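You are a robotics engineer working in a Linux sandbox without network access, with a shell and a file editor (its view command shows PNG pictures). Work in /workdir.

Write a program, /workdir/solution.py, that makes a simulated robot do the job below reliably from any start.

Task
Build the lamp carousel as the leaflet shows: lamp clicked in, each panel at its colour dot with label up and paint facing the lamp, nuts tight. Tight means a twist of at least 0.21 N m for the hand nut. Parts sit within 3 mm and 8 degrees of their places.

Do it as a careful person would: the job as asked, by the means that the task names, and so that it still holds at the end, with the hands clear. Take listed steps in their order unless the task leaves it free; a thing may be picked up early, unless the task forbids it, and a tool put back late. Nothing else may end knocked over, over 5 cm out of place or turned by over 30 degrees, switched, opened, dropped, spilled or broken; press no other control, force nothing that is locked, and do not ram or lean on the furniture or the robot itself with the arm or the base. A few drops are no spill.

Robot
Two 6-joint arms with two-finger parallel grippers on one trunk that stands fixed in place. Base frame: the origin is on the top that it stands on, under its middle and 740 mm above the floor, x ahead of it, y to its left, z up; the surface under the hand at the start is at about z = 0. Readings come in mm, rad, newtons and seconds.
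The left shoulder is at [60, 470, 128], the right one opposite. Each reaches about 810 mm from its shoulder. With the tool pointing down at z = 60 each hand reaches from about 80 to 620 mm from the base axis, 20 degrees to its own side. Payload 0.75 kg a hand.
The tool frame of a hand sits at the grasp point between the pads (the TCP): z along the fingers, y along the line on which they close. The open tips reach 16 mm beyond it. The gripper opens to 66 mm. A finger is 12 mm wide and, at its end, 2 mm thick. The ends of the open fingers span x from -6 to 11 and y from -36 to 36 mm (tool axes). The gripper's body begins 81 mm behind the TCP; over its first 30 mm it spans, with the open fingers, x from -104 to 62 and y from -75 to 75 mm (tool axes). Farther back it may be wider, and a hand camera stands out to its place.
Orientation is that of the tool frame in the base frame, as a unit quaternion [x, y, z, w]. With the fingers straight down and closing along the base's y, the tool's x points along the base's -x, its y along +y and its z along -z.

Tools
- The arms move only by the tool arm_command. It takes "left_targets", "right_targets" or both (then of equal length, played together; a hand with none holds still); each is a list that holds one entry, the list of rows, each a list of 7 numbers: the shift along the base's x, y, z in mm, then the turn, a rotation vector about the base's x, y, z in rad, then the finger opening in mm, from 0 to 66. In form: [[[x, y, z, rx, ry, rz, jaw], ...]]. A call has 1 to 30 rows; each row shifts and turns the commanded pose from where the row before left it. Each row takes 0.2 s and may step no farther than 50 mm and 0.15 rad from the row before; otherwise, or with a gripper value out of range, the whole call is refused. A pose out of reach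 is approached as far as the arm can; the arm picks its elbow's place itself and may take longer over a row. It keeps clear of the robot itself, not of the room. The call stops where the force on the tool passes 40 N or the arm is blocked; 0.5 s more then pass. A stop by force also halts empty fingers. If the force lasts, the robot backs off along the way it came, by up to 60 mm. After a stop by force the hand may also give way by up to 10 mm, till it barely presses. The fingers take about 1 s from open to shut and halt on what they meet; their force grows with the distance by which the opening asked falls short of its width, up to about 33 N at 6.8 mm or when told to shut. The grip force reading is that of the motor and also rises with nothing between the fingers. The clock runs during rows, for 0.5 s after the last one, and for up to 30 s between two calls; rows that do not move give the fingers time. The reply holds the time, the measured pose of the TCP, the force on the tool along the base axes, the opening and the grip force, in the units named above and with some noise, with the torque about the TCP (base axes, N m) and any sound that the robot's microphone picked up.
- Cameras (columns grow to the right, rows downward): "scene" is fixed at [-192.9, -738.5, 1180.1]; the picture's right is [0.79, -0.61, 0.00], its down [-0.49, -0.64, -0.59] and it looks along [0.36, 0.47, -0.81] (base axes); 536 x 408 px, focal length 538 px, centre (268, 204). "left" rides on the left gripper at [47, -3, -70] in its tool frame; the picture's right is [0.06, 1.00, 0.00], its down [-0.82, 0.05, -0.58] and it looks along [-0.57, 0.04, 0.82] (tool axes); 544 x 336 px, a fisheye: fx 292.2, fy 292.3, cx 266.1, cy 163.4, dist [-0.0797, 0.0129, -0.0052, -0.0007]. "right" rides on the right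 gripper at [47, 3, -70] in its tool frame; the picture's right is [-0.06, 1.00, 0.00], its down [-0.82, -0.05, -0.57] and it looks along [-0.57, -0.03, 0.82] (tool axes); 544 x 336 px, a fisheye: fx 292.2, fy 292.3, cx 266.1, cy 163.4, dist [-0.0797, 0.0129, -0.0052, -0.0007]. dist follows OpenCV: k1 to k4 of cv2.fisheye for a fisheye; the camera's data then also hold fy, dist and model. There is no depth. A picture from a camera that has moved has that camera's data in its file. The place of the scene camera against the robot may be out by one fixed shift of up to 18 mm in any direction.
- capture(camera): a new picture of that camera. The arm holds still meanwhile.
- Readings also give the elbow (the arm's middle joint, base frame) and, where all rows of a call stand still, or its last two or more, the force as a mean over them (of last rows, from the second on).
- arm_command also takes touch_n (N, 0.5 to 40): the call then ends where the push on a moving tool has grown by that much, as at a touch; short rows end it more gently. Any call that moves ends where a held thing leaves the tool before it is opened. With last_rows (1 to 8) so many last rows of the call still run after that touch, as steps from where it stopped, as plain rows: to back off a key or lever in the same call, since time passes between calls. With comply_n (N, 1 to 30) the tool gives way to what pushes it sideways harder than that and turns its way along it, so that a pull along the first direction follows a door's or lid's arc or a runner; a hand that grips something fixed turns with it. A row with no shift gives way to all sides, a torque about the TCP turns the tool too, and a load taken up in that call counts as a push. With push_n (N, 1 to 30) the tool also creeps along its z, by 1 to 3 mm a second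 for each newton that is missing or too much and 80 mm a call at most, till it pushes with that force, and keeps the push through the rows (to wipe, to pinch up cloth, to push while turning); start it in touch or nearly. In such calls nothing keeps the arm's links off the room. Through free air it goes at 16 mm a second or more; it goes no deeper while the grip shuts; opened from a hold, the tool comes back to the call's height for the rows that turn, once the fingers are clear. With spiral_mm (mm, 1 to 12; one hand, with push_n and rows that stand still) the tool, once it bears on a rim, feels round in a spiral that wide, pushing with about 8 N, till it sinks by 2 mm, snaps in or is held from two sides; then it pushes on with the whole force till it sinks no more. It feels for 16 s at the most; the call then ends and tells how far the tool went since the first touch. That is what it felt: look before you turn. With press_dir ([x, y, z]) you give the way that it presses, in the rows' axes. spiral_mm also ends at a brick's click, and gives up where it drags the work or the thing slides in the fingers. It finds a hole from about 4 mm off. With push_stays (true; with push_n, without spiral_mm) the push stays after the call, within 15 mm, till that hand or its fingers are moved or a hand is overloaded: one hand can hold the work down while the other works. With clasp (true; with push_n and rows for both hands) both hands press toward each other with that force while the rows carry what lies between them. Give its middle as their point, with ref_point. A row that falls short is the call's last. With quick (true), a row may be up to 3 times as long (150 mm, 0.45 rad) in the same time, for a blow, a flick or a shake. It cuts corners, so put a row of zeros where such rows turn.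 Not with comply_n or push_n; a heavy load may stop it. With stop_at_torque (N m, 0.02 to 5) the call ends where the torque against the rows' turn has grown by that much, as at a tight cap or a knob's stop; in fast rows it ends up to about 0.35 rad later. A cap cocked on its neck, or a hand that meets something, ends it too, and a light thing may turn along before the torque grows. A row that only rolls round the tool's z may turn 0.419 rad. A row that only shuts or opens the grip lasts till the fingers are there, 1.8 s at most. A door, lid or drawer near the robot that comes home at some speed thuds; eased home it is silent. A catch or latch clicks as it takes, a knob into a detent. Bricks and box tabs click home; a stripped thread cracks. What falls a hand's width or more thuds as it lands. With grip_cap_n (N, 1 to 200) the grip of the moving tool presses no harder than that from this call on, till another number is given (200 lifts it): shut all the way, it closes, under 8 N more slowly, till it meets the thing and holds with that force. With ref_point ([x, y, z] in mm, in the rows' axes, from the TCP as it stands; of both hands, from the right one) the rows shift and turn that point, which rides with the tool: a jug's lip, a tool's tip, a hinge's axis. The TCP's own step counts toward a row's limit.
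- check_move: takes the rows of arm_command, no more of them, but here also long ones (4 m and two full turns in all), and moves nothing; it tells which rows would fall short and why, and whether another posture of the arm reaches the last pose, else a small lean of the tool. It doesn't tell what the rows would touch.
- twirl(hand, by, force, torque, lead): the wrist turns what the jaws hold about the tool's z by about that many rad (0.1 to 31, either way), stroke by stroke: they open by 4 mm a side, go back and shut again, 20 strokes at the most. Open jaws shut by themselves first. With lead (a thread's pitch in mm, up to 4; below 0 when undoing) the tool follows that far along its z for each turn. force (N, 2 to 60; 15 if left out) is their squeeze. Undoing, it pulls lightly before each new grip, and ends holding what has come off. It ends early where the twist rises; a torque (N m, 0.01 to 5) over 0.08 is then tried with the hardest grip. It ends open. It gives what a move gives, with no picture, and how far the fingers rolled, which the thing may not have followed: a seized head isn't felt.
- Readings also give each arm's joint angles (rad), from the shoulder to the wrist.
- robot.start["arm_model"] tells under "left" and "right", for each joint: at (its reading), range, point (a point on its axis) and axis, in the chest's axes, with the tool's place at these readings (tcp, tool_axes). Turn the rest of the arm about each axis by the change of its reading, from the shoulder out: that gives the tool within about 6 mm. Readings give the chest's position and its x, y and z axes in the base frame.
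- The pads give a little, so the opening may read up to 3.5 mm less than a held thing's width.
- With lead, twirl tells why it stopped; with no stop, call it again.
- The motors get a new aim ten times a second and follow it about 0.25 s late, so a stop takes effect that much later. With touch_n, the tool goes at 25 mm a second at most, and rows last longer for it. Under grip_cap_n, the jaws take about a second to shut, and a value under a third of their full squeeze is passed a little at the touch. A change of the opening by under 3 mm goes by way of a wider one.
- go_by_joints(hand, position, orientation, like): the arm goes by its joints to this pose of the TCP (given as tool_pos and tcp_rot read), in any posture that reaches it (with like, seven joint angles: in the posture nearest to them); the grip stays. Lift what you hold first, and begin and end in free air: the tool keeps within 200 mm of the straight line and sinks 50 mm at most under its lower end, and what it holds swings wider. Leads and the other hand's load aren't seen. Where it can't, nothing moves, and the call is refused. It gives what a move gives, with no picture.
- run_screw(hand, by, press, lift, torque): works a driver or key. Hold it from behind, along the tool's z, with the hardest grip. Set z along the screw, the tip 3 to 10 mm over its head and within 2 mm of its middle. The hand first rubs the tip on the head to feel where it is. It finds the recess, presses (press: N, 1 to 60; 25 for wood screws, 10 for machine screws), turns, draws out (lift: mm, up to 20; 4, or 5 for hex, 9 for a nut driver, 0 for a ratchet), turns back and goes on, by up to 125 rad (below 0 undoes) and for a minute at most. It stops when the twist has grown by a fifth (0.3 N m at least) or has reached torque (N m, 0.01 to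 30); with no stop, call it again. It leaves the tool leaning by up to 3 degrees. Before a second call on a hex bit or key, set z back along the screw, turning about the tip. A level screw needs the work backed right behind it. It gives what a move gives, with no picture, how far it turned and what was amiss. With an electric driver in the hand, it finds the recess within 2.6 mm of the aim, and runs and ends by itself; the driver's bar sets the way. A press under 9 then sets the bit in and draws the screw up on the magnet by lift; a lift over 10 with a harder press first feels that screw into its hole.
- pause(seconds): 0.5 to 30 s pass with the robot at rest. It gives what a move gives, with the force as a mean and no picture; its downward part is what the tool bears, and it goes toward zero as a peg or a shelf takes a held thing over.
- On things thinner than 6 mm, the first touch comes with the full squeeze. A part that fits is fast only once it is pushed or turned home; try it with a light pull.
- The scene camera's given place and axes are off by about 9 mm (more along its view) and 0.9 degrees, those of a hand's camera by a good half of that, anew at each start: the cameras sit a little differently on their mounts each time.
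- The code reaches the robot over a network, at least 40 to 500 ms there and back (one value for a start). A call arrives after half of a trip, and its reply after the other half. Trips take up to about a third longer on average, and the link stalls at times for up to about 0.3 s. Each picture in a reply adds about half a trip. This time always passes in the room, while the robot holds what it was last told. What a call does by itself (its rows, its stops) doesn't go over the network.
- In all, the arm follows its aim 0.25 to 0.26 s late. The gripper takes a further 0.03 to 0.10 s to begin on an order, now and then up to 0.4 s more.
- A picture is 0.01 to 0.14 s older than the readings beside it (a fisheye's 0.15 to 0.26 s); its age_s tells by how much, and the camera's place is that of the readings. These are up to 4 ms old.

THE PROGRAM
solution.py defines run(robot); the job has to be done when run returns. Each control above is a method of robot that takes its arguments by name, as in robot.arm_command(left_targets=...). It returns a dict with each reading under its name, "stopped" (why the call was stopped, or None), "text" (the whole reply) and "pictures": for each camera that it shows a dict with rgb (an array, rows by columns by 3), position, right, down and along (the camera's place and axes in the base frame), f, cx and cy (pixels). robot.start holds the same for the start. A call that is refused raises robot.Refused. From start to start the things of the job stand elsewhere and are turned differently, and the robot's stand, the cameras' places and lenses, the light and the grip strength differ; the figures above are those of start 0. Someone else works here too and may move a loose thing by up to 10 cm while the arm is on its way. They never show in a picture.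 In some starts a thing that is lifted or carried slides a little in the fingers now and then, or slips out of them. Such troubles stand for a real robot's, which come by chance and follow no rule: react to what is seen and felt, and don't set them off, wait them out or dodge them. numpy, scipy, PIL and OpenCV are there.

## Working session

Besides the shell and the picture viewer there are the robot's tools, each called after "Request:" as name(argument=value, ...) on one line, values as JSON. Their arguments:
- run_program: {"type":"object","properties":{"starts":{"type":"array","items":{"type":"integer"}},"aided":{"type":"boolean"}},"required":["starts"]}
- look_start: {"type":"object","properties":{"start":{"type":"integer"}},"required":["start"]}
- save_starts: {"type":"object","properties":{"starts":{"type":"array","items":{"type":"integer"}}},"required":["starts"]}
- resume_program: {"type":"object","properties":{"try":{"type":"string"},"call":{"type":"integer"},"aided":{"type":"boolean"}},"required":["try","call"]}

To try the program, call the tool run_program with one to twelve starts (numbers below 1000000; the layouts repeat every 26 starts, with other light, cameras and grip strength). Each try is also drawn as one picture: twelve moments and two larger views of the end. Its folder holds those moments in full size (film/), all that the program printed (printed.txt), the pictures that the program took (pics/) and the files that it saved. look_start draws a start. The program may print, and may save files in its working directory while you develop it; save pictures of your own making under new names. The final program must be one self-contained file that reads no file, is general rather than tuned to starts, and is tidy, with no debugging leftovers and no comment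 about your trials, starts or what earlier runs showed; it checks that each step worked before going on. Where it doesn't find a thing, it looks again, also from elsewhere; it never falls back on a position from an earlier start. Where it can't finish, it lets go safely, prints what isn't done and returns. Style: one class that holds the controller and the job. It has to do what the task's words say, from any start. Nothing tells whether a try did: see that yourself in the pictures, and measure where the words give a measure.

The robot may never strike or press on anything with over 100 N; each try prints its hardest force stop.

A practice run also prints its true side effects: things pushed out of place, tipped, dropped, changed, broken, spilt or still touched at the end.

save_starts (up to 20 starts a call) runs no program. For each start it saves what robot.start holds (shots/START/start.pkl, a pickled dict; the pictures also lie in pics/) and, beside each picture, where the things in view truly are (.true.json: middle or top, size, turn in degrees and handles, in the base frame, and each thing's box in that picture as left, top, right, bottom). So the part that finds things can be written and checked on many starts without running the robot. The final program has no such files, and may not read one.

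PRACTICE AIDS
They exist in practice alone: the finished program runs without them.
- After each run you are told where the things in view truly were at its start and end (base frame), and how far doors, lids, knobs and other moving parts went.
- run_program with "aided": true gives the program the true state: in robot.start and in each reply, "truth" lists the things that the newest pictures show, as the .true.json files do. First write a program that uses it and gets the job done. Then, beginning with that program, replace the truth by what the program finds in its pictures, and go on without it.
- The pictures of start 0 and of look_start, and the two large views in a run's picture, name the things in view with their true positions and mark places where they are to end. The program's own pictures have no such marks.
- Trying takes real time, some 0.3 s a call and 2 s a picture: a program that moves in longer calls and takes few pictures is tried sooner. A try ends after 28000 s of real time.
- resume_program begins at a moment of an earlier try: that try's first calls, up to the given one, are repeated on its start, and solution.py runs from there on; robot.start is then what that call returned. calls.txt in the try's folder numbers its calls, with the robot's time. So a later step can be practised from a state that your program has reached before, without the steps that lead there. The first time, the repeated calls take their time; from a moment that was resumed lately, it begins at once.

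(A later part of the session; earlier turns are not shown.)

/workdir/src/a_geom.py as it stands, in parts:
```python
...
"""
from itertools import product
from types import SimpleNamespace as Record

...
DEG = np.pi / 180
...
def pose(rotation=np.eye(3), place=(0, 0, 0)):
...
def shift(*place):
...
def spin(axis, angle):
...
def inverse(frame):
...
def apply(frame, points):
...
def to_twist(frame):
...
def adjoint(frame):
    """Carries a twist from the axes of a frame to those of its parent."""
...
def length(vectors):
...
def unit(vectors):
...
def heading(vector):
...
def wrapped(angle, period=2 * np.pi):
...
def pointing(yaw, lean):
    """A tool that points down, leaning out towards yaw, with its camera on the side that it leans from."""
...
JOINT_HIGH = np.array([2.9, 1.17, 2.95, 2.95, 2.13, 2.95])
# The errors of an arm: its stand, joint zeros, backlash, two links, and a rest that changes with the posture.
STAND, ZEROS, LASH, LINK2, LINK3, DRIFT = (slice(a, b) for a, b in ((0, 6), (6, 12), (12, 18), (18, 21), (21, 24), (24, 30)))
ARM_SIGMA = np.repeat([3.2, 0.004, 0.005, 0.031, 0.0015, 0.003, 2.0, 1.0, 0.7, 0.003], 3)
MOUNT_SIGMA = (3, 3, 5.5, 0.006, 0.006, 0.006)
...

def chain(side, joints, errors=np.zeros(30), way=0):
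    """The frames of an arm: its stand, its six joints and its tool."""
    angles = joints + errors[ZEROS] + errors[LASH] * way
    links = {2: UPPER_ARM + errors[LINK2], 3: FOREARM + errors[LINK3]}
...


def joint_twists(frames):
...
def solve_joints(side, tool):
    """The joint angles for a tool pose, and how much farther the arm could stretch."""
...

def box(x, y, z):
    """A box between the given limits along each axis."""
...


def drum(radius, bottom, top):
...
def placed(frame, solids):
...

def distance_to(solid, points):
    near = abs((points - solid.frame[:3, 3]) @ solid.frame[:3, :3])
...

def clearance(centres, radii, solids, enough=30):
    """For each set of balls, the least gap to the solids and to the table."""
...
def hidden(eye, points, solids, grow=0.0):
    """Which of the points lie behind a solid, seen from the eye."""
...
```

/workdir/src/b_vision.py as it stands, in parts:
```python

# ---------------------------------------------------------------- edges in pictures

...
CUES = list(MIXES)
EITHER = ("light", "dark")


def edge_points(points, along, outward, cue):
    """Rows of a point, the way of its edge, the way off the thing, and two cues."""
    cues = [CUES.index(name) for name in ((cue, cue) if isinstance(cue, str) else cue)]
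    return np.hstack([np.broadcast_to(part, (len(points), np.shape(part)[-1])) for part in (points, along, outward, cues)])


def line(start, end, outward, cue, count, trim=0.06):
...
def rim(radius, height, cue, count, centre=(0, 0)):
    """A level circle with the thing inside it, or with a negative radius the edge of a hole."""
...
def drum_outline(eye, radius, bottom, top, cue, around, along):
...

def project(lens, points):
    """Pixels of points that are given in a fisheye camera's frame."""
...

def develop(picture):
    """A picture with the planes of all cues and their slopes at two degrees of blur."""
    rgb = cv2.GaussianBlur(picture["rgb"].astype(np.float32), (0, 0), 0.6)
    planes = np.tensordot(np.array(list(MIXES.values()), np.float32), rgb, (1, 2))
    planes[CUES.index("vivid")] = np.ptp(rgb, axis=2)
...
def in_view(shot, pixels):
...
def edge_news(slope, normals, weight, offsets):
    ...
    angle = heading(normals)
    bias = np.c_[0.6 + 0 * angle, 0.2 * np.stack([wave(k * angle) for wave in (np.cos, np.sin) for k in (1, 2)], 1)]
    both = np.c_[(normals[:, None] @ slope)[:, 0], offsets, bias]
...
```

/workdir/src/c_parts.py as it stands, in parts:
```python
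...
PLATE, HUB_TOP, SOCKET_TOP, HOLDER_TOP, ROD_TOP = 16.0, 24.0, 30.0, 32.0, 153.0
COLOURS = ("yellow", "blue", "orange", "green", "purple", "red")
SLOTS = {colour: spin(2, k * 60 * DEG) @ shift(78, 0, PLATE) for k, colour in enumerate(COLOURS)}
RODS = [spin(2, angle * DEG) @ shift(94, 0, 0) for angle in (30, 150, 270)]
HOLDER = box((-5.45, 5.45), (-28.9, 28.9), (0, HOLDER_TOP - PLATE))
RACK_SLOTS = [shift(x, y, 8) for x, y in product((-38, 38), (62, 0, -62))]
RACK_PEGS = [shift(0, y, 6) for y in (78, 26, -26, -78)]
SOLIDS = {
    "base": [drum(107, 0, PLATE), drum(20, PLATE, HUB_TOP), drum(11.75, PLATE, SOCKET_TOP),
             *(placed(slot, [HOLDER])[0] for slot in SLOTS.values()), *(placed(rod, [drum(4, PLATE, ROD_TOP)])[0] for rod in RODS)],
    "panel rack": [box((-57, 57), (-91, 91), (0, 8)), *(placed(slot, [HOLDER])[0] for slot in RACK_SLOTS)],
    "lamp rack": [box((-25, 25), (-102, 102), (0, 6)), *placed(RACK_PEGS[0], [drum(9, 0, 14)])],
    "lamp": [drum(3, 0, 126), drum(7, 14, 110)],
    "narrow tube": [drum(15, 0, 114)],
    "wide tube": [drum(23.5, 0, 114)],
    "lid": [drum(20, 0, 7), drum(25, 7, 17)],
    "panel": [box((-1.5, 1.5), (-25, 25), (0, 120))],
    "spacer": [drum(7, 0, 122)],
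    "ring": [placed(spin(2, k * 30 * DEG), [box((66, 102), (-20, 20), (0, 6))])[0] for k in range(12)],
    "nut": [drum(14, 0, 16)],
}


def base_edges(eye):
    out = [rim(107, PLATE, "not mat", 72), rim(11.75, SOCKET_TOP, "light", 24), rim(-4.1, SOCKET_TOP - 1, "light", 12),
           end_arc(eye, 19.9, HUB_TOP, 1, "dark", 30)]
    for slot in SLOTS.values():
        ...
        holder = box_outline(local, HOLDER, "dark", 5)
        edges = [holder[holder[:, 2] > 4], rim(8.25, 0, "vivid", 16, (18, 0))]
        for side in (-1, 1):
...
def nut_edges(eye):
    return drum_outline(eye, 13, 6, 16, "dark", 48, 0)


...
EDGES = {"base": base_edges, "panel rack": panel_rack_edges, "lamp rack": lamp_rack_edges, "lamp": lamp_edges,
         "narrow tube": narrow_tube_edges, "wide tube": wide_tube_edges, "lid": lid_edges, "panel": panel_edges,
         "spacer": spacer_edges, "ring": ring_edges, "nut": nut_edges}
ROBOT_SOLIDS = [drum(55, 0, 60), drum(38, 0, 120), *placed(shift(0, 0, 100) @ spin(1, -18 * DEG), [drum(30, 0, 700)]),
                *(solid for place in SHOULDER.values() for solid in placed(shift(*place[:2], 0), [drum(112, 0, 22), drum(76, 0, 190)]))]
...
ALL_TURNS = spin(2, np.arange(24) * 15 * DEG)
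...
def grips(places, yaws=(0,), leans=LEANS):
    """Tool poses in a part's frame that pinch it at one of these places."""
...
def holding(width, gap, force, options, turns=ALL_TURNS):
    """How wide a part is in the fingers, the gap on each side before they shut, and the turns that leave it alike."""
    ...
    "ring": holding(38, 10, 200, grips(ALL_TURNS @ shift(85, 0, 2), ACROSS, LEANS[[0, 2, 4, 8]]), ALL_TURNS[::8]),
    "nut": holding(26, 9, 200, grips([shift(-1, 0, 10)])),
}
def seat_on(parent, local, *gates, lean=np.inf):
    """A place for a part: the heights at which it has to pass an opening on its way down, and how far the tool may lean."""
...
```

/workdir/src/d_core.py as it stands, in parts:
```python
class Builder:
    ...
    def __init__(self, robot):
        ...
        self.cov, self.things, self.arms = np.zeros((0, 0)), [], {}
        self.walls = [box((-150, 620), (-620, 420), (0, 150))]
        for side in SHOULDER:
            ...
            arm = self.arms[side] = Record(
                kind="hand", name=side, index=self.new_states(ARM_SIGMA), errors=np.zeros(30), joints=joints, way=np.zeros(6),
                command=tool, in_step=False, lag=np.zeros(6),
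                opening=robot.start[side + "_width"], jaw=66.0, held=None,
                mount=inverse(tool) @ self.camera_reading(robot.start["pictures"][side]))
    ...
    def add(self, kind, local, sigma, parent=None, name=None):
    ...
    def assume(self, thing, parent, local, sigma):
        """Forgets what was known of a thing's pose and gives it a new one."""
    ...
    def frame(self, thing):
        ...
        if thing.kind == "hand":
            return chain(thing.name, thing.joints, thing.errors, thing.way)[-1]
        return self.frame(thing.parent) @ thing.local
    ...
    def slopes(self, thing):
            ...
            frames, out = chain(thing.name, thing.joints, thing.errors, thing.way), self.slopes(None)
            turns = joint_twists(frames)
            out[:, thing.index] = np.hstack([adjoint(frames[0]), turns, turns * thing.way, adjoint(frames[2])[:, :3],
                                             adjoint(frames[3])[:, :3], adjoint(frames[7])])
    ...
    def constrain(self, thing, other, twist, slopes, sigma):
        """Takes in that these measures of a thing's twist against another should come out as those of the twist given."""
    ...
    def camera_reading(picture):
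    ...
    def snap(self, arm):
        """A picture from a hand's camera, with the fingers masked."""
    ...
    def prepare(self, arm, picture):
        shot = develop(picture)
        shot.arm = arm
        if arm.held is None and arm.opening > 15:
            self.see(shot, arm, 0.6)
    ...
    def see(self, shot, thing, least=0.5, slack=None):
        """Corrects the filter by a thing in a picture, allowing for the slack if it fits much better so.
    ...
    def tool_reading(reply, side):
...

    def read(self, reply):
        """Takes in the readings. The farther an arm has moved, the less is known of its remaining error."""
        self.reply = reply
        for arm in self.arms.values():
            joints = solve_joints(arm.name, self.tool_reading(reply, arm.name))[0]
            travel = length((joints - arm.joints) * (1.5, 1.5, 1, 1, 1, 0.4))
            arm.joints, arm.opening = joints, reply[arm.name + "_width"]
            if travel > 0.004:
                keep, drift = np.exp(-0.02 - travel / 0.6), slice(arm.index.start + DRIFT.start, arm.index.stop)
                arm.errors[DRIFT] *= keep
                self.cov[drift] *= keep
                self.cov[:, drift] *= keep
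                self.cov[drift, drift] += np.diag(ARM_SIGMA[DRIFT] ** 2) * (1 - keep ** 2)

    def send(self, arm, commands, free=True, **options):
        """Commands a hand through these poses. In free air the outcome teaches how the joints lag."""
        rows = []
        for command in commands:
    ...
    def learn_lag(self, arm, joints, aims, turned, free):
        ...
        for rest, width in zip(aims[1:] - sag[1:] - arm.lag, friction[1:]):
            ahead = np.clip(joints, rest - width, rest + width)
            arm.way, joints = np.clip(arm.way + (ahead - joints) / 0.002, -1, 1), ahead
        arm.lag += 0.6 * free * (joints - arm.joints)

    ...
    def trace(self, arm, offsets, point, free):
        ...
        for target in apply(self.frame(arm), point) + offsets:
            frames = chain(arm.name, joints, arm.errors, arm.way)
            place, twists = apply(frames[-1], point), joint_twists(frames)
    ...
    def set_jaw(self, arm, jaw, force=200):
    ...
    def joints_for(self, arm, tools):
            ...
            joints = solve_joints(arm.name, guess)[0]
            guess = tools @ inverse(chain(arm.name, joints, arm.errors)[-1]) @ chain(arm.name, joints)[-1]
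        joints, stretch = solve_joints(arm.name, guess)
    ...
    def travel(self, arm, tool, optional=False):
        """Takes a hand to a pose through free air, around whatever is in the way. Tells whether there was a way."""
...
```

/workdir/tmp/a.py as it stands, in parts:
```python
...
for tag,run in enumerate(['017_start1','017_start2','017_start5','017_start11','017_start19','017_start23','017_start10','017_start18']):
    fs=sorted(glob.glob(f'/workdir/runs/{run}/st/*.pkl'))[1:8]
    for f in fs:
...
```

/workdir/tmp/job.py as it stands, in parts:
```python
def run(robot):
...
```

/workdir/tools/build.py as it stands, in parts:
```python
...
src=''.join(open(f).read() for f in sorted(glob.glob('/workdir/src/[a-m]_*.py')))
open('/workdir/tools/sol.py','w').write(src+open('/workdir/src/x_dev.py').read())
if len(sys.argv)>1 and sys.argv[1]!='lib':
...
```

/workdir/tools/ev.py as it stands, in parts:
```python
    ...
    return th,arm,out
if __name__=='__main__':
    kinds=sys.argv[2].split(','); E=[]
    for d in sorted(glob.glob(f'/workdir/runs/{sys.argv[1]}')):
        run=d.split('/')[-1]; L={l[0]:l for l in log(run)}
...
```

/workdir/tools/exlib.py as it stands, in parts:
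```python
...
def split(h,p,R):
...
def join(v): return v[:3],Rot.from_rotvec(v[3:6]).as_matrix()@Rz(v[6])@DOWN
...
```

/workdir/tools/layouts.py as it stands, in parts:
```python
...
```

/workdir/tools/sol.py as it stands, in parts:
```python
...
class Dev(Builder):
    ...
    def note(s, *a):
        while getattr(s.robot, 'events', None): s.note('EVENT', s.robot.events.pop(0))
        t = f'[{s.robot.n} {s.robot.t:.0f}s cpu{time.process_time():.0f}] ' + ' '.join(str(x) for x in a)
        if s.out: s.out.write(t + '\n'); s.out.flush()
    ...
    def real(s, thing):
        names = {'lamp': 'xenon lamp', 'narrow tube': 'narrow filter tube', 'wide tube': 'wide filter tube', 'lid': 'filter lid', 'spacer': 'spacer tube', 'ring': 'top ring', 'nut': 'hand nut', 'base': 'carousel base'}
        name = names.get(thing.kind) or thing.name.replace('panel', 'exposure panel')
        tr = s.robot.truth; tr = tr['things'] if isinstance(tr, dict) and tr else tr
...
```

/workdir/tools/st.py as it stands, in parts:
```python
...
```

```bash
cd /workdir; mkdir -p bak; cp -r src bak/src_0; python3 - <<'E'
import re
def sub(path, a, b, n=1):
    s=open(path).read(); assert s.count(a)>=1, (path,a); 
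    if n==1: assert s.count(a)==1,(path,a,s.count(a))
    open(path,'w').write(s.replace(a,b))
A,B,C,D='src/a_geom.py','src/b_vision.py','src/c_parts.py','src/d_core.py'
sub(A,'''# The errors of an arm: its stand, joint zeros, backlash, two links, and a rest that changes with the posture.
STAND, ZEROS, LASH, LINK2, LINK3, DRIFT = (slice(a, b) for a, b in ((0, 6), (6, 12), (12, 18), (18, 21), (21, 24), (24, 30)))
ARM_SIGMA = np.repeat([3.2, 0.004, 0.005, 0.031, 0.0015, 0.003, 2.0, 1.0, 0.7, 0.003], 3)''',
'''# The errors of an arm: its stand, joint zeros, two links, and a rest that changes with the posture.
STAND, ZEROS, LINK2, LINK3, DRIFT = slice(0, 6), slice(6, 12), slice(12, 15), slice(15, 18), slice(18, 24)
ARM_SIGMA = np.repeat([3.2, 0.004, 0.005, 0.031, 2.0, 1.0, 0.7, 0.003], 3)''')
sub(A,'errors=np.zeros(30), way=0):','errors=np.zeros(24)):')
sub(A,'joints + errors[ZEROS] + errors[LASH] * way','joints + errors[ZEROS]')
sub(A,'from itertools import product\n','from functools import lru_cache\nfrom itertools import product\n')
sub(A,'''def box(x, y, z):''','''def box(x, y, z):''')
sub(A,'''def distance_to(solid, points):''','''def copies(frames, solid):
    return [placed(frame, [solid])[0] for frame in frames]


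def distance_to(solid, points):''')
sub(B,'np.c_[0.6 + 0 * angle, 0.2 *','np.c_[1.5 + 0 * angle, 0.25 *')
sub(B,'''def develop(picture):
    """A picture with the planes of all cues and their slopes at two degrees of blur."""
    rgb = cv2.GaussianBlur(picture["rgb"].astype(np.float32), (0, 0), 0.6)
''','''def mat_colour(rgb, otherwise):
    red, green, blue = rgb.transpose(2, 0, 1).astype(float)
    mat = rgb[(green > 1.12 * red) & (green < 1.45 * red) & (green > 1.02 * blue) & (green < 1.35 * blue) & (green > 80)]
    return np.median(mat, 0) if len(mat) > 4000 else otherwise


def tints_of(rgb):
    logs = np.log((rgb / MAT + 0.08) / 1.08)
    return np.stack([logs.mean(-1), logs[..., 0] - logs[..., 1], logs[..., 2] - logs[..., 1]], -1)


def likeness(tints, name):
    return np.exp(-(((tints - np.clip(tints, *np.transpose(TINTS[name]))) / (0.1, 0.04, 0.03)) ** 2).sum(-1)).astype(np.float32)


def nearest_hue(tints):
    return min(HUES, key=lambda name: abs(wrapped(heading(tints[1:] - GREY) - HUES[name] * DEG)))


def develop(picture, mat):
    """A picture, balanced on the mat's colour, with the planes of all cues and their slopes at two degrees of blur."""
    rgb = cv2.GaussianBlur((picture["rgb"] * MAT / mat).astype(np.float32), (0, 0), 0.6)
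''')
sub(B,'''EITHER = ("light", "dark")
''','''EITHER = ("light", "dark")
# A tint is a colour against the mat's, in logarithms: lightness, red against green, blue against green.
MAT, GREY = np.array([136., 168., 146.]), np.array([0.18, 0.11])
TINTS = {"mat": ((-0.5, 0.15), (-0.05, 0.06), (-0.04, 0.03)), "black": ((-3, -0.45), (0.08, 0.25), (0.02, 0.18)),
         "white": ((-0.05, 1), (0.14, 0.3), (0, 0.16)), "glassy": ((-0.35, -0.08), (-0.08, 0.06), (0.07, 0.16)),
         "amber": ((-0.9, -0.2), (0.15, 0.6), (-0.9, -0.22)), "blue": ((-1.1, -0.35), (-0.4, -0.1), (0.45, 0.8)),
         "red": ((-0.6, 0), (0.8, 1.5), (0, 0.25))}
HUES = {"yellow": -78, "blue": 117, "orange": -44, "green": -147, "purple": 60, "red": -4}
''')
sub(B,'# ---------------------------------------------------------------- edges in pictures','# ---------------------------------------------------------------- pictures')
sub(B,'''def project(lens, points):''','''def project(lens, points):''')
# parts
sub(C,'''COLOURS = ("yellow", "blue", "orange", "green", "purple", "red")
SLOTS = {colour: spin(2, k * 60 * DEG) @ shift(78, 0, PLATE) for k, colour in enumerate(COLOURS)}
RODS = [spin(2, angle * DEG) @ shift(94, 0, 0) for angle in (30, 150, 270)]''',
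'''SLOTS = {colour: spin(2, k * 60 * DEG) @ shift(78, 0, PLATE) for k, colour in enumerate(HUES)}
RODS = [spin(2, angle * DEG) @ shift(94, 0, 0) for angle in (30, 150, 270)]
DOT = np.array([18., 0, 0])
SHEET = spin(1, 30 * DEG)''')
s=open(C).read()
i=s.index('SOLIDS = {'); j=s.index('def base_edges')
s=s[:i]+'''SOLIDS = {
    "base": [drum(107, 0, PLATE), drum(20, PLATE, HUB_TOP), drum(11.75, PLATE, SOCKET_TOP),
             *copies(SLOTS.values(), HOLDER), *copies(RODS, drum(4, PLATE, ROD_TOP))],
    "leaflet": [box((0, 190), (-212, 212), (0, 3)), *placed(SHEET, [box((-6, 12), (-216, 216), (0, 305))])],
    "panel rack": [box((-57, 57), (-91, 91), (0, 8)), *copies(RACK_SLOTS, HOLDER)],
    "lamp rack": [box((-25, 25), (-102, 102), (0, 6)), *placed(RACK_PEGS[0], [drum(9, 0, 14)]), *copies(RACK_PEGS[1:], drum(4, 0, 30))],
    "ring stand": [box((-104, 104), (-8, 8), (0, 14)), box((-8, 8), (-104, 104), (0, 14))],
    "lamp": [drum(3, 0, 126), drum(7, 14, 110)],
    "narrow tube": [drum(15, 0, 114)],
    "wide tube": [drum(23.5, 0, 114)],
    "lid": [drum(20, 0, 7), drum(25, 7, 17)],
    "panel": [box((-1.5, 1.5), (-25, 25), (0, 120))],
    "spacer": [drum(7, 0, 122)],
    "ring": copies(spin(2, np.arange(12) * 30 * DEG), box((66, 102), (-20, 20), (0, 6))),
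    "nut": [drum(8, 0, 8), drum(13, 8, 16)],
}


'''+s[j:]
s=s.replace('rim(8.25, 0, "vivid", 16, (18, 0))','rim(8.25, 0, "vivid", 16, DOT[:2])')
s=s.replace('''    return drum_outline(eye, 13, 6, 16, "dark", 48, 0)
''','''    star, out = spin(2, np.arange(16) * np.pi / 8)[:, :3, 0] * np.tile((14, 11.8), 8)[:, None], []
    for start, end in zip(star, np.roll(star, -1, 0)):
        outward = unit(np.cross(end - start, Z))
        up = -1 if (eye @ unit(start + end) > 13) == (eye[2] > 16) else 1
        out.append(line(start + (12 + 4 * up) * Z, end + (12 + 4 * up) * Z, outward + 0.3 * up * Z, "dark", 3, 0.2))
    return np.vstack(out + [rim(4.5, 16, "dark", 16)])
''')
s=s.replace('''ROBOT_SOLIDS =''','''

def circles(radii, heights, count=12):
    return np.vstack([rim(radius, height, "light", count)[:, :3] for radius, height in product(radii, heights)])


def lattice(xs, ys, zs):
    return np.array(list(product(xs, ys, zs)), float)


def fringe(x, y, z):
    """Points round a rectangle."""
    return np.vstack([lattice((-x, x), np.linspace(-y, y, 14), [z]), lattice(np.linspace(-x, x, int(14 * x / y)), (-y, y), [z])])


# By what a thing is first found: groups of points that show a tint, and the turns that have to be tried.
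MARKS = {
    "base": ([("white", circles((35, 55, 100), [PLATE])), ("mat", circles([118], [0], 36)),
              ("black", np.vstack([apply(slot, lattice([0], (-22, -8, 8, 22), [12])) for slot in SLOTS.values()]))], (0, 60, 4)),
    "leaflet": ([("white", apply(SHEET, np.vstack([lattice([0], np.linspace(-200, 200, 15), [12]), lattice([0], (-202, 202), range(30, 160, 20))]))),
                 ("mat", np.vstack([lattice([-10], np.linspace(-200, 200, 15), [0]), lattice(range(0, 70, 10), (-222, 222), [0])]))], (-40, 40, 2)),
    "panel rack": ([("black", fringe(51, 85, 8)), ("mat", fringe(67, 101, 0))], (0, 180, 3)),
    "lamp rack": ([("black", fringe(19, 96, 6)), ("mat", fringe(35, 112, 0)), ("blue", lattice([0], (-78, -26, 26, 78), (40, 70, 100)))], (0, 180, 3)),
    "ring": ([("red", circles((72, 98), [6], 18)), ("mat", circles([116], [0], 24))], (0, 1, 1)),
    "ring stand": ([("black", circles((20, 30, 40, 50, 58), [12], 4))], (0, 90, 3)),
    "narrow tube": ([("glassy", circles([9], (12, 40, 72, 104), 6)), ("mat", circles([24], [0]))], (0, 1, 1)),
    "wide tube": ([("amber", circles([16], (12, 40, 72, 104), 6)), ("mat", circles([33], [0]))], (0, 1, 1)),
    "lid": ([("white", circles((12, 20), [16])), ("mat", circles([36], [0]))], (0, 1, 1)),
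    "nut": ([("black", circles([8], [12], 8)), ("mat", circles([23], [4]))], (0, 1, 1)),
}
ROBOT_SOLIDS =''')
s=s.replace('''    "nut": holding(26, 9, 200, grips([shift(-1, 0, 10)])),''','''    "nut": holding(26, 9, 200, grips([spin(2, np.pi / 8) @ shift(-1, 0, 11)]), ALL_TURNS[::3]),''')
open(C,'w').write(s)
# core
sub(D,'''errors=np.zeros(30), joints=joints, way=np.zeros(6),
                command=tool, in_step=False, lag=np.zeros(6),
                opening=robot.start[side + "_width"], jaw=66.0, held=None,''','''errors=np.zeros(24), joints=joints, command=tool,
                in_step=False, lag=np.zeros(6), opening=robot.start[side + "_width"], jaw=66.0, held=None, mat=MAT,''')
sub(D,'chain(thing.name, thing.joints, thing.errors, thing.way)','chain(thing.name, thing.joints, thing.errors)',2)
sub(D,'''            turns = joint_twists(frames)
            out[:, thing.index] = np.hstack([adjoint(frames[0]), turns, turns * thing.way, adjoint(frames[2])[:, :3],''','''            out[:, thing.index] = np.hstack([adjoint(frames[0]), joint_twists(frames), adjoint(frames[2])[:, :3],''')
sub(D,'chain(arm.name, joints, arm.errors, arm.way)','chain(arm.name, joints, arm.errors)')
sub(D,'''            ahead = np.clip(joints, rest - width, rest + width)
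            arm.way, joints = np.clip(arm.way + (ahead - joints) / 0.002, -1, 1), ahead
''','''            joints = np.clip(joints, rest - width, rest + width)
''')
sub(D,'''        shot = develop(picture)
        shot.arm = arm
''','''        arm.mat = mat_colour(picture["rgb"], arm.mat)
        shot = develop(picture, arm.mat)
        shot.arm, shot.joints = arm, [each.joints for each in self.arms.values()]
''')
s=open(D).read()
i=s.index('    def read(self, reply):'); j=s.index('    def send(')
s=s[:i]+'''    def read(self, reply):
        self.reply = reply
        for arm in self.arms.values():
            arm.opening = reply[arm.name + "_width"]
            self.set_joints(arm, solve_joints(arm.name, self.tool_reading(reply, arm.name))[0])

    def set_joints(self, arm, joints):
        """The farther an arm has moved, the less is known of its remaining error."""
        travel, arm.joints = length((joints - arm.joints) * (1.5, 1.5, 1, 1, 1, 0.4)), joints
        if travel > 0.004:
            keep, drift = np.exp(-0.02 - travel / 0.6), slice(arm.index.start + DRIFT.start, arm.index.stop)
            arm.errors[DRIFT] *= keep
            self.cov[drift] *= keep
            self.cov[:, drift] *= keep
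            self.cov[drift, drift] += np.diag(ARM_SIGMA[DRIFT] ** 2) * (1 - keep ** 2)

'''+s[j:]
open(D,'w').write(s)
E
cat > src/f_survey.py <<'E'

    # ------------------------------------------------------------ finding things

    def review(self, shots):
        """Goes through earlier pictures, with the arms believed to stand as they stood then."""
        now = Record(joints=[arm.joints for arm in self.arms.values()])
        for shot in [*shots, now]:
            for arm, joints in zip(self.arms.values(), shot.joints):
                self.set_joints(arm, joints)
            if shot is not now:
                yield shot

    def camera_of(self, shot):
        return chain(shot.arm.name, shot.joints[shot.arm is self.right], shot.arm.errors)[-1] @ shot.arm.camera.local

    def family(self, thing):
        """A thing and all that rides with it."""
        return [thing] + [rider for each in self.things if each.parent is thing for rider in self.family(each)]

    def tints_at(self, shots, points, grow=1.0):
        """The mean tint at each point over the pictures that show it; grey where none does."""
        total, count, solids = np.zeros((len(points), 3)), 1e-6, self.solids(self.arms.values(), cameras=True)
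        for shot in shots:
            camera = self.camera_of(shot)
            pixels = project(shot.lens, apply(inverse(camera), points))
            seen = (in_view(shot, pixels) & ~hidden(camera[:3, 3], points, solids, grow))[:, None]
            total += seen * (tints_of(cv2.remap(shot.rgb, pixels[None].astype(np.float32), None, cv2.INTER_LINEAR)[0]) - (0, *GREY))
            count += seen
        return total / count + (0, *GREY)

    def scan(self, shots, marks, turns, middle, reach, solids=()):
        """Tries a thing in these turns all over a patch of table, outside the solids. Returns the best score and pose."""
        groups = [(tint, np.round(apply(turns, points) / CELL).astype(int)) for tint, points in marks]
        pad, (rows, columns) = max(abs(cells[..., :2]).max() for _, cells in groups), 2 * (np.array(reach) // CELL).astype(int) + 1
        grid = np.r_[middle[:2], 0] + CELL * np.dstack([*np.indices((rows + 2 * pad, columns + 2 * pad))
                                                        - np.reshape((rows // 2 + pad, columns // 2 + pad), (2, 1, 1)),
                                                        np.zeros((rows + 2 * pad, columns + 2 * pad))])
        planes = {tint: [likeness(tints_of(shot.rgb), tint) for shot in shots] for tint, _ in marks}

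        @lru_cache(maxsize=None)
        def layer(tint, level):
            total = np.zeros(grid.shape[:2], np.complex64)
            for shot, plane in zip(shots, planes[tint]):
                pixels = project(shot.lens, apply(inverse(self.camera_of(shot)), grid + level * CELL * Z))
                total += in_view(shot, pixels) * (cv2.remap(plane, pixels.astype(np.float32), None, cv2.INTER_LINEAR) + 1j)
            return total

        places = grid[pad:pad + rows, pad:pad + columns]
        free, best = clearance(places[:, :, None] + 5 * Z, 0, solids) > 0, (-1, None)
        for k, turn in enumerate(turns):
            score = free * 1.0
            for tint, cells in groups:
                total = sum(layer(tint, z)[pad + x:pad + x + rows, pad + y:pad + y + columns] for x, y, z in cells[k])
                score *= (total.real / (total.imag + 0.15 * len(cells[k]))) ** (1 / len(groups))
            if score.max() > best[0]:
                best = score.max(), pose(place=places.reshape(-1, 3)[score.argmax()]) @ turn
        return best

    def spot(self, shots, kind, middle=TABLE[0], reach=TABLE[1], skip=()):
        """Where a thing of this kind stands clear of all others, or None."""
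        marks, angles = MARKS[kind]
        turns = shift(0, 0, 14 * (kind == "ring")) @ spin(2, np.arange(*angles) * DEG)
        score, frame = self.scan(shots, marks, turns, middle, reach, ROBOT_SOLIDS + self.solids((*skip, *self.arms.values()), cameras=True))
        self.note("spot", kind, round(score, 2), frame[:3, 3].round(), round(heading(frame[:3, 0]) / DEG))
        return frame if score > 0.42 else None

    def turned_to_dots(self, shot, frame):
        """The base's pose, from one that is right but for sixths of a turn; None if the dots don't tell."""
        dots = apply(frame, np.array([apply(slot, DOT) for slot in SLOTS.values()]))
        tints = self.tints_at([shot], (dots[:, None] + circles((0.1, 4), [0], 6)).reshape(-1, 3), -9).reshape(6, -1, 3)
        colours = (tints[..., 1:] - GREY).mean(1)
        colours = unit(colours) * np.minimum(length(colours) / 0.15, 1)[:, None]
        fits = np.array([(np.roll(colours, -k, 0) * spin(2, np.array(list(HUES.values())) * DEG)[:, :2, 0]).sum() for k in range(6)])
        self.note("dots", fits.round(1))
        return frame @ spin(2, fits.argmax() * 60 * DEG) if fits.max() > max(2, np.sort(fits)[-2] + 1) else None

    def find_base(self, shots):
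        """Finds the base in each picture on its own, which also shows how the arms truly stand."""
        found = False
        for shot in self.review(shots):
            frame = self.spot([shot], "base", *((self.base.local[:3, 3], (90, 90)) if found else TABLE), self.things)
            frame = None if frame is None else self.turned_to_dots(shot, frame)
            if frame is not None:
                if not found:
                    self.base = self.base or self.add("base", frame, np.zeros(6))
                    self.assume(self.base, None, frame, (60, 60, 0.02, 1e-4, 1e-4, 0.2))
                self.constrain(self.base, shot.arm.camera, to_twist(inverse(self.base.local) @ frame), np.eye(6)[[0, 1, 5]], (5, 5, 0.05))
                found = self.see(shot, self.base, 0.55) or found
        return found

    def confirm(self, shots, thing):
        """Takes in all that the pictures show of a thing. Tells whether any shows it."""
        return any([self.see(shot, thing, 0.45) for shot in self.review(shots)])

    def find(self, shots, kind, thing=None, patch=TABLE):
        """Looks for a thing that stands on the table, a new one unless one is given. Returns it, or None."""
        family = self.family(thing) if thing else []
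        frame = self.spot(shots, kind, *patch, family)
        if frame is None:
            return None
        if thing and kind.endswith("rack"):
            frame = frame @ spin(2, np.pi * (frame[:3, 0] @ thing.local[:3, 0] < 0))
        known, thing = thing, thing or self.add(kind, frame, np.zeros(6))
        self.assume(thing, None, frame, (4, 4, 0.02, 1e-4, 1e-4, {"nut": 0.25, "panel rack": 0.05, "lamp rack": 0.04}.get(kind, 1e-4)))
        thing.seat = seat_on(None, frame, 0)
        if kind in EDGES and not self.confirm(shots, thing):
            if not known:
                self.things.remove(thing)
            return None
        if kind == "ring":
            self.find_holes(shots, thing)
        return thing

    def find_holes(self, shots, ring):
        """Turns the ring to where its holes show, and finds the stand under it."""
        angles = np.arange(0, 360, 1.5) * DEG
        red = self.tints_at(shots, apply(ring.local, 94 * spin(2, angles)[:, :3, 0] + 6 * Z), -2)[:, 1]
        dents = np.where(red > 0.2, np.median(red) - red, 0).reshape(3, -1).sum(0)
        self.note("holes", dents.argmax() * 1.5, np.sort(dents)[[-1, -3, -6, -10]])
        self.assume(ring, None, ring.local @ spin(2, angles[dents.argmax()] - 30 * DEG), (2, 2, 0.02, 1e-4, 1e-4, 0.02))
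        self.confirm(shots, ring)
        frame = self.spot(shots, "ring stand", ring.local[:3, 3], (4, 4), self.things)
        if frame is not None:
            self.stand = self.stand or self.add("ring stand", frame, np.zeros(6))
            self.stand.local = frame

    def overlook(self, views):
        """Pictures of the table from both hands, high above it."""
        shots = []
        for arm, side in ((self.left, 1), (self.right, -1)):
            for x, y, yaw, lean in views:
                if self.travel(arm, shift(x, side * y, 330) @ pointing(-side * yaw * DEG, lean * DEG), optional=True):
                    shots.append(self.snap(arm))
            self.park(arm)
        return shots

    def survey(self):
        """Finds the base and everything that stands round it."""
        missing = ["leaflet", "ring", "panel rack", "lamp rack", "wide tube", "narrow tube", "lid", "nut", "nut", "nut"]
        shots = [self.prepare(arm, self.robot.start["pictures"][arm.name]) for arm in self.arms.values()]
        for arm in self.arms.values():
            self.park(arm)
        shots, based = [], False
        for views in OVERLOOKS:
            shots += self.overlook(views)
            based = based or self.find_base(shots)
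            missing = [kind for kind in missing if not (based and self.find(shots, kind))]
            if not missing:
                self.walls = ROOM_WALLS
                self.stock_lamp_rack(shots, *self.named("lamp rack"))
                return self.stock_panel_rack(shots, *self.named("panel rack"))
        raise RuntimeError("didn't find the " + ", ".join(missing if based else ["base"]))

    def named(self, name):
        return [thing for thing in self.things if thing.name == name]

    def add_rider(self, kind, seat, sigma):
        self.add(kind, seat.local, sigma, seat.parent).seat = seat
        return self.things[-1]

    def stock_lamp_rack(self, shots, rack):
        """The lamp stands at one end of its rack, and the blue spacers beside it."""
        ends = [self.tints_at(shots, apply(rack.local @ RACK_PEGS[k], lattice([0], [0], range(40, 110, 10))))[:, 2].mean() for k in (0, 3)]
        self.note("ends", ends)
        self.assume(rack, None, rack.local @ spin(2, np.pi * (ends[0] > ends[1])), (2, 2, 0.02, 1e-4, 1e-4, 0.02))
        self.add_rider("lamp", seat_on(rack, RACK_PEGS[0], 14), (0.5, 0.5, 0.1, 0.015, 0.015, 1e-4))
        for peg in RACK_PEGS[1:]:
            self.add_rider("spacer", seat_on(rack, peg, 30), (0.5, 0.5, 0.1, 0.01, 0.01, 1e-4))
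        self.confirm(shots, rack)

    def stock_panel_rack(self, shots, rack):
        """Finds each panel's painted side and its colour, looking from other sides until all six are told apart."""
        panels = [self.add_rider("panel", seat_on(rack, slot, 16), (0.7, 0.8, 0.1, 0.01, 0.03, 0.015)) for slot in RACK_SLOTS]
        sides, looked = spin(2, np.array([0, np.pi])), []
        for _ in range(5):
            faces = np.array([self.frame(panel) @ sides for panel in panels])
            points = apply(faces, lattice([-4.5], (-12, 0, 12), (65, 75, 85)))
            tints = self.tints_at(shots, points.reshape(-1, 3), 2).reshape(6, 2, -1, 3)
            vivid = np.sort(length(tints[..., 1:] - GREY))[..., -3]
            paints = [tints[k, side][length(tints[k, side, :, 1:] - GREY) >= vivid[k, side]].mean(0) for k, side in enumerate(vivid.argmax(1))]
            colours = [nearest_hue(paint) for paint in paints]
            self.note("paints", vivid.T.round(2).tolist(), colours, [round(heading(p[1:] - GREY) / DEG) for p in paints])
            if vivid.max(1).min() > 0.42 and vivid.min(1).max() < 0.3 and len(set(colours)) == 6:
                for panel, side, colour in zip(panels, sides[vivid.argmax(1)], colours):
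                    panel.name, panel.local = colour + " panel", panel.local @ side
                    panel.seat.local = panel.seat.local @ side
                return
            outward = -faces[0, (vivid.sum(0).argmax() + len(looked) // 2) % 2, :3, 0]
            looked.append(self.look_at(apply(rack.local, 70 * Z), 220, 330, lambda eye: -length(unit(eye) - unit(outward + 1.1 * Z))))
            shots = looked[-1:]
            self.confirm(shots, rack)
        raise RuntimeError("couldn't tell the panels apart")

    def look_at(self, point, near, far, liking):
        """A picture of a point by a free hand, from where the camera is liked best, as seen from that point."""
        views = []
        for arm in self.arms.values():
            if arm.held is None:
                views += [(liking((tool @ arm.camera.local)[:3, 3] - point), arm, tool) for tool in self.viewpoints(arm, point, self.solids((arm,)), near, far)]
        for _, arm, tool in sorted(views, key=lambda view: -view[0])[:5]:
            if self.travel(arm, tool, optional=True):
                self.set_jaw(arm, 66)
                return self.snap(arm)
        raise RuntimeError("found no place to look from")
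E
cat >> src/c_parts.py <<'E'


# ---------------------------------------------------------------- the table

CELL = 4.0
TABLE = (250, -70), (370, 560)
ROOM_WALLS = [box((640, 1000), (-900, 900), (0, 200))]
UNSEEN_WALLS = ROOM_WALLS + [box((-150, 640), (-640, 430), (0, 156)), box((470, 640), (-340, 220), (0, 275))]
# Where a hand looks over the table from, round after round: x, y to its own side, turn towards the middle and lean.
OVERLOOKS = (((230, 430, 90, -10), (120, 300, 20, -5), (300, 180, 70, 0), (330, 260, 150, -10)),
             ((400, 400, 40, -5), (60, 230, 80, 0), (180, 130, 10, -5), (260, 420, -40, -10)),
             ((330, 330, 0, -15), (40, 260, 0, 10), (380, 260, 110, -15), (200, 250, 120, -10)))
E
sed -i 's/self.walls = \[box((-150, 620), (-620, 420), (0, 150))\]/self.walls, self.base, self.stand = UNSEEN_WALLS, None, None/' src/d_core.py
cat > tools/sv.py <<'E'
# replays the survey pictures of a run without truth and compares with the truth
import sys; sys.path.insert(0,'/workdir/tools')
from st import *
from layouts import layout
import glob
def survey(run,verbose=False,count=8):
    s=int(run.split('start')[1]); st0,tr=layout(s%26); Dev.quiet=not verbose
    L=log(run); fs=sorted(glob.glob(f'/workdir/runs/{run}/st/*.pkl'))[:count]
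    if s>=26: st0=pickle.load(open(f'/workdir/runs/{run}/start.pkl','rb'))
    b=Dev(Record(start=st0))
    shots=[]; P={int(f[-8:-4]):pickle.load(open(f,'rb'))[1:] for f in fs}
    class Stop(Exception): pass
    def overlook(views):
        if shots: raise Stop('more views')
        for n,name,k,r in L:
            if n>max(P): break
            if name=='capture':
                arm=b.arms[P[n][0]]; pic=P[n][1]; arm.joints=solve_joints(arm.name,b.camera_reading(pic)@inverse(arm.mount))[0]; shots.append(b.prepare(arm,pic))
            else: b.read(r)
        return shots
    def look_at(*a): raise Stop('look_at')
    b.overlook=overlook; b.park=lambda arm:None; b.look_at=look_at
    try: b.survey(); res='ok'
    except Stop as e: res=str(e)
    names={'lamp': 'xenon lamp', 'narrow tube': 'narrow filter tube', 'wide tube': 'wide filter tube', 'lid': 'filter lid', 'spacer': 'spacer tube', 'ring': 'top ring', 'nut': 'hand nut', 'base': 'carousel base'}
    o=[]
    for t in b.things:
        c=[x for x in tr if x['name']==(names.get(t.kind) or t.name.replace('panel','exposure panel'))]
        f=b.frame(t)
        if c:
            x=min(c,key=lambda x:length(f[:2,3]-x['centre'][:2])); e=length(f[:2,3]-x['centre'][:2]); per={'base':360,'ring':120,'nut':45,'panel':360}.get(t.kind)
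            o.append(f"{t.name[:6]} {e:.0f}"+(f"/{wrapped(heading(f[:3,0])/DEG-x['yaw']-90,per):.0f}" if per else '') if e<20 else f'{t.name}?{f[:2,3].round()}')
        elif t.kind!='panel': o.append(f"{t.name}{f[:2,3].round()}{heading(f[:3,0])/DEG:.0f}")
    print(run,res,f'cpu{time.process_time():.0f}',', '.join(o),flush=True)
    return b,shots
if __name__=='__main__':
    for d in sorted(glob.glob(f'/workdir/runs/{sys.argv[1]}')): survey(d.split('/')[-1],len(sys.argv)>2)
E
python3 tools/build.py lib; python3 tools/sv.py 017_start1 v | grep -v "no view" | cut -c1-200
```

```text
[0 0s cpu3]   r sees right n103 sh0.79 sur0.3 [ 0.  -0.   0.1] [ 0. -0. -0.] sg [0.1 0.1 0.2] [0.1 0.1 0.1]
[0 0s cpu3] spot base 0.68 [286. -14.   0.] 4
[0 0s cpu3] dots [ 2.6 -1.8 -0.3  2.3 -0.7 -2.4]
[0 0s cpu4] spot base 0.55 [290. -14.   0.] 8
[0 0s cpu4] dots [ 0.5 -0.1 -0.1  0.2  0.1 -0.4]
[0 0s cpu4] spot base 0.72 [286. -14.   0.] 0
[0 0s cpu4] dots [ 5.  -1.8 -1.4  2.9 -0.6 -1.6]
[0 0s cpu4]   l sees base n329 sh0.77 sur1.5 [1.7 4.5 1.1] [ 0.2  0.6 -1.5] sg [5. 5. 8.] [1.7 1.7 2.8]
[0 0s cpu4] spot base 0.67 [290.  -4.   0.] 0
[0 0s cpu4] dots [ 4.1 -0.4 -2.   1.8 -0.9 -1.3]
[0 0s cpu4]   r sees base n377 sh0.80 sur1.6 [-2.8 -4.7 -3.3] [-0.2  0.1 -0.4] sg [4.9 4.8 7.4] [0.8 1.2 1.9]
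[0 0s cpu4] spot base 0.53 [297. -13.   0.] 48
[0 0s cpu4] dots [-0.  -0.2  0.3 -0.  -0.   0.3]
[0 0s cpu5] spot base 0.75 [293.  -9.   0.] 0
[0 0s cpu5] dots [ 5.  -1.4 -2.3  2.7 -1.4 -2. ]
[0 0s cpu5]   r sees base n367 sh0.80 sur2.6 [-0.1 -0.4  0.1] [-0.4 -0.1  0. ] sg [3.3 2.5 2.4] [0.3 0.3 0.3]
[0 0s cpu5] spot base 0.7 [292. -12.   0.] 4
[0 0s cpu5] dots [ 2.7 -0.6 -1.1  1.5 -1.1  0.1]
[0 0s cpu5]   r sees base n212 sh0.74 sur0.5 [0.2 0.8 0.4] [ 0.1 -0.1  0.1] sg [1.7 1.6 1.3] [0.3 0.3 0.2]
[0 0s cpu7] spot leaflet 0.87 [466. -94.   0.] 0
[0 0s cpu8] spot ring 0.82 [466. 262.  14.] 0
[0 0s cpu8]   l sees ring n41 sh0.98 sur0.2 [ 1.9 -0.1  0.4] [ 0.1 -0.  -0. ] sg [5.6 5.9 2.3] [0.3 0.4 0.5]
[0 0s cpu8]   l sees ring n192 sh0.93 sur1.6 [-1.5 -0.5 -1.3] [-0.2  0.  -0.2] sg [3.6 3.9 2.7] [0.3 0.3 0.5]
[0 0s cpu9]   l sees ring n125 sh0.89 sur0.2 [-0.2  0.3  0.5] [ 0.1 -0.   0. ] sg [2.1 2.  1.4] [0.2 0.3 0.3]
[0 0s cpu9]   r sees ring n29 sh0.56 sur0.9 [-1.1  1.9  2.1] [0.2 0.  0.1] sg [3.4 2.4 2.9] [0.2 0.2 0.3]
[0 0s cpu9]   r sees ring n190 sh0.90 sur1.0 [ 1.1  1.1 -0.1] [ 0.  -0.1  0.1] sg [2.5 2.1 2.1] [0.2 0.2 0.3]
[0 0s cpu9]   r sees ring n88 sh0.80 sur0.5 [-0.1  0.6  1.1] [ 0.1 -0.   0. ] sg [2.2 1.7 2. ] [0.2 0.2 0.3]
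[0 0s cpu9] holes 69.0 [0.16 0.16 0.15 0.14]
[0 0s cpu9]   l sees ring n69 sh0.59 sur0.1 [ 0.3 -0.5  0.1] [ 0. -0. -0.] sg [3.5 3.4 1.6] [0.3 0.3 1.2]
[0 0s cpu9]   l sees ring n192 sh0.78 sur0.5 [-1.   0.3 -0.2] [-0.1  0.1  0. ] sg [2.2 2.6 1.6] [0.2 0.2 1.2]
[0 0s cpu9]   l sees ring n116 sh0.84 sur0.1 [0.2 0.1 0.4] [ 0. -0.  0.] sg [1.8 1.8 1.2] [0.2 0.2 1.2]
[0 0s cpu9]   r sees ring n16 sh0.81 sur0.0 [0.  0.3 0.3] [ 0. -0.  0.] sg [2.2 2.8 2.7] [0.2 0.2 1.2]
[0 0s cpu9]   r sees ring n190 sh0.78 sur0.4 [ 0.9 -0.3 -0.1] [-0.  -0.  -0.1] sg [1.9 2.2 1.9] [0.2 0.2 1.2]
[0 0s cpu9]   r sees ring n81 sh0.74 sur0.4 [0.1 0.3 0.9] [ 0.1 -0.1  0. ] sg [1.8 2.  1.9] [0.2 0.2 1.1]
[0 0s cpu10] spot ring stand 0.85 [466. 263.   0.] 51
[0 0s cpu11] spot panel rack 0.68 [202. 278.   0.] 141
[0 0s cpu11]   l sees panel rack n126 sh0.75 sur0.1 [ 0.1 -0.2 -0.4] [-0.1  0.   0.2] sg [4.6 4.5 1.4] [0.2 0.2 2.9]
[0 0s cpu11]   l sees panel rack n126 sh0.67 sur2.2 [-0.   2.4 -0.5] [0.1 0.  0.3] sg [2.1 2.2 1.2] [0.2 0.2 0.3]
[0 0s cpu11]   r sees panel rack n30 sh0.97 sur0.1 [-0.4 -0.5  0.2] [-0. -0. -0.] sg [2.6 2.6 2.6] [0.2 0.2 0.3]
[0 0s cpu11]   r sees panel rack n28 sh0.79 sur0.2 [1.  0.2 0.5] [-0.  -0.1  0. ] sg [2.7 2.4 2.6] [0.2 0.2 0.3]
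[0 0s cpu11]   r sees panel rack n38 sh0.79 sur0.2 [-0.5 -0.1 -0.4] [ 0.   0.  -0.1] sg [1.9 2.1 1.8] [0.2 0.2 0.3]
[0 0s cpu11]   r sees panel rack n17 sh1.00 sur0.2 [0.7 0.4 0.5] [-0.  -0.   0.1] sg [1.9 2.2 2. ] [0.2 0.2 0.3]
[0 0s cpu13] spot lamp rack 0.72 [ 350. -278.    0.] 3
[0 0s cpu13]   l sees lamp rack n42 sh1.00 sur0.8 [ 2.8 -0.7  0.6] [-0.   0.  -1.4] sg [5.2 4.5 2.9] [0.2 0.2 2.3]
[0 0s cpu13]   l sees lamp rack n113 sh0.92 sur0.5 [ 1.2  0.9 -0.8] [ 0.1 -0.   0.3] sg [3.1 3.6 1.9] [0.2 0.2 0.6]
[0 0s cpu13]   r sees lamp rack n114 sh0.86 sur0.3 [ 0.2 -0.4  0.1] [0.  0.  0.2] sg [2.4 2.9 1.4] [0.2 0.2 0.3]
[0 0s cpu13]   r sees lamp rack n114 sh0.91 sur0.5 [-1.  -0.2  0.3] [-0.1  0.   0. ] sg [2.  2.3 1.5] [0.2 0.2 0.2]
[0 0s cpu13]   r sees lamp rack n41 sh0.93 sur0.3 [ 0.6  0.5 -0.1] [ 0.  -0.   0.1] sg [1.7 1.7 1.1] [0.2 0.2 0.2]
[0 0s cpu13]   r sees lamp rack n94 sh0.94 sur0.2 [0.3 0.3 0.3] [-0. -0. -0.] sg [1.5 1.6 1. ] [0.2 0.2 0.2]
[0 0s cpu14] spot wide tube 0.74 [ 250. -354.    0.] 0
[0 0s cpu14]   l sees wide tube n94 sh0.83 sur0.8 [ 1.5  3.1 -1.2] [0.1 0.  0. ] sg [4.9 4.4 2.1] [0.2 0.2 0.2]
[0 0s cpu14]   r sees wide tube n100 sh0.99 sur0.3 [0.  1.6 0. ] [-0.  -0.1 -0. ] sg [2.5 3.4 1.2] [0.2 0.2 0.2]
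[0 0s cpu14]   r sees wide tube n100 sh1.00 sur0.4 [ 0.4 -0.5  0.4] [-0.1  0.   0. ] sg [1.8 2.  1.3] [0.2 0.2 0.2]
[0 0s cpu14]   r sees wide tube n90 sh0.99 sur0.3 [ 0.2 -0.4 -0.2] [ 0. -0.  0.] sg [1.6 1.6 1.1] [0.2 0.2 0.2]
[0 0s cpu15] spot narrow tube 0.81 [ 262. -198.    0.] 0
[0 0s cpu15]   l sees narrow tube n32 sh0.90 sur2.5 [ 1.8 -5.4  2.8] [-0.2 -0.   0. ] sg [4.9 4.4 2.5] [0.2 0.2 0.2]
[0 0s cpu15]   l sees narrow tube n92 sh0.98 sur0.3 [ 0.6 -0.3 -0. ] [0.  0.1 0. ] sg [2.8 3.6 1.6] [0.2 0.2 0.2]
[0 0s cpu15]   r sees narrow tube n92 sh0.93 sur0.0 [-0.   0.  -0.1] [-0. -0.  0.] sg [2.1 2.7 1.3] [0.2 0.2 0.2]
[0 0s cpu15]   r sees narrow tube n92 sh0.98 sur0.8 [ 0.1 -0.3  0.1] [ 0.1  0.1 -0. ] sg [1.7 2.1 1.2] [0.2 0.2 0.2]
[0 0s cpu15]   r sees narrow tube n45 sh0.98 sur0.2 [-0.1 -0.4  0.1] [-0.   0.1  0. ] sg [1.6 1.6 0.9] [0.2 0.2 0.2]
[0 0s cpu15]   r sees narrow tube n92 sh0.99 sur0.4 [-0.7  0.4  0. ] [-0.   0.1 -0. ] sg [1.4 1.5 0.9] [0.2 0.2 0.2]
[0 0s cpu16] spot lid 0.8 [ 494. -390.    0.] 0
[0 0s cpu16]   l sees lid n67 sh0.88 sur1.7 [-4.6 -4.1  0.9] [-0.1  0.  -0.1] sg [4.8 4.4 2.2] [0.2 0.2 0.2]
[0 0s cpu16]   r sees lid n74 sh0.93 sur3.2 [-0.6  6.1 -0. ] [ 0.1 -0.   0.1] sg [2.6 3.5 1.4] [0.2 0.2 0.2]
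[0 0s cpu16]   r sees lid n74 sh0.89 sur1.0 [-1.9 -0.2 -1. ] [ 0.   0.1 -0. ] sg [2.1 2.2 1.7] [0.2 0.2 0.2]
[0 0s cpu17] spot nut 0.96 [  86. -182.    0.] 0
[0 0s cpu17]   l sees nut n64 sh0.81 sur2.8 [-0.1  3.6 -1.4] [ 0.1 -0.  19.9] sg [4.8 4.5 2.4] [ 0.2  0.2 14.3]
[0 0s cpu17]   l sees nut n64 sh0.91 sur0.7 [0.3 0.6 0.2] [-0.   0.   2.2] sg [3.  3.3 2. ] [0.2 0.2 2.8]
[0 0s cpu17]   r sees nut n64 sh0.96 sur2.9 [-1.5 -2.7 -0.2] [-0.1  0.   2.1] sg [2.5 2.7 1.4] [0.2 0.2 1.6]
[0 0s cpu17]   r sees nut n64 sh0.99 sur1.4 [-0.7 -0.3  0.3] [-0.   0.   1.1] sg [1.8 2.  1.2] [0.2 0.2 1. ]
[0 0s cpu17]   r sees nut n64 sh0.95 sur0.3 [ 0.7 -0.2 -0.1] [-0.  -0.   0.2] sg [1.7 1.8 1.2] [0.2 0.2 0.7]
[0 0s cpu18] spot nut 0.95 [  82. -122.    0.] 0
[0 0s cpu18]   l sees nut n64 sh0.81 sur0.7 [-0.7  2.5 -0.5] [ 0.  -0.   8.8] sg [4.7 4.4 2.2] [ 0.2  0.2 14.3]
[0 0s cpu18]   l sees nut n64 sh0.93 sur0.9 [-0.2 -1.   0.7] [-0.1  0.  -2. ] sg [2.8 3.2 1.7] [0.2 0.2 2.5]
[0 0s cpu18]   r sees nut n64 sh0.94 sur3.0 [-0.6 -2.7 -0.7] [-0.1  0.  -1.9] sg [2.3 2.5 1.5] [0.2 0.2 1.5]
[0 0s cpu18]   r sees nut n64 sh0.97 sur10.0 [-0.2 -1.2  0. ] [-0.1  0.  -3.5] sg [1.8 2.  1.2] [0.2 0.2 1.1]
[0 0s cpu18]   r sees nut n64 sh0.97 sur3.4 [ 0.5 -0.8  0. ] [-0.1 -0.  -1.4] sg [1.6 1.8 1.2] [0.2 0.2 0.8]
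[0 0s cpu18]   r sees nut n64 sh0.97 sur1.0 [0.5 0.3 0.1] [-0.  -0.  -0.7] sg [1.5 1.7 1.2] [0.2 0.2 0.7]
[0 0s cpu19] spot nut 0.92 [ 190. -330.    0.] 0
[0 0s cpu19]   r sees nut n64 sh0.99 sur0.9 [-2.2 -2.2  0.3] [-0.   0.  -7.3] sg [4.4 4.4 1.1] [ 0.2  0.2 14.3]
[0 0s cpu19]   r sees nut n64 sh0.99 sur0.2 [-0.5  0.2  0.3] [ 0.   0.  -0.2] sg [1.8 1.9 1.1] [0.2 0.2 1. ]
[0 0s cpu20] ends [np.float64(0.10887045792663044), np.float64(0.6181925726473223)]
[0 0s cpu20]   l sees lamp rack n42 sh1.00 sur0.2 [ 0.1 -0.6  0.7] [-0.1  0.  -0.2] sg [3.5 2.7 2.6] [0.2 0.2 1.2]
[0 0s cpu20]   l sees lamp rack n94 sh1.00 sur0.4 [ 0.3  0.6 -0.8] [0.1 0.  0.2] sg [2.6 2.5 1.7] [0.2 0.2 0.5]
[0 0s cpu20]   r sees lamp rack n93 sh1.00 sur0.2 [-0.6 -0.3 -0.1] [0.  0.  0.1] sg [1.9 2.2 1.2] [0.2 0.2 0.3]
[0 0s cpu20]   r sees lamp rack n70 sh1.00 sur0.2 [-0.5 -0.2  0.2] [-0.  0.  0.] sg [1.6 1.9 1.3] [0.2 0.2 0.2]
[0 0s cpu20]   r sees lamp rack n36 sh1.00 sur0.2 [ 0.3  0.5 -0.1] [ 0.  -0.   0.1] sg [1.5 1.6 1. ] [0.2 0.2 0.2]
[0 0s cpu20]   r sees lamp rack n86 sh1.00 sur0.2 [0.2 0.4 0.2] [ 0. -0. -0.] sg [1.4 1.5 0.9] [0.2 0.2 0.2]
[0 0s cpu20] paints [[0.0, 0.0, 0.25, 0.0, 0.0, 0.0], [0.77, 1.08, 0.64, 0.45, 0.74, 0.84]] ['orange', 'red', 'purple', 'blue', 'green', 'yellow'] [-46, -5, 59, 138, -147, -80]
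017_start1 ok cpu20 base 1/-0, leaflet[466. -94.]0, ring 1/39, ring stand[466. 263.]51, panel rack[201. 277.]141, lamp rack[ 353. -278.]2, wide t 1, narrow 2, lid 2, nut?[  86. -181.], nut 2/6, nut?[ 
```

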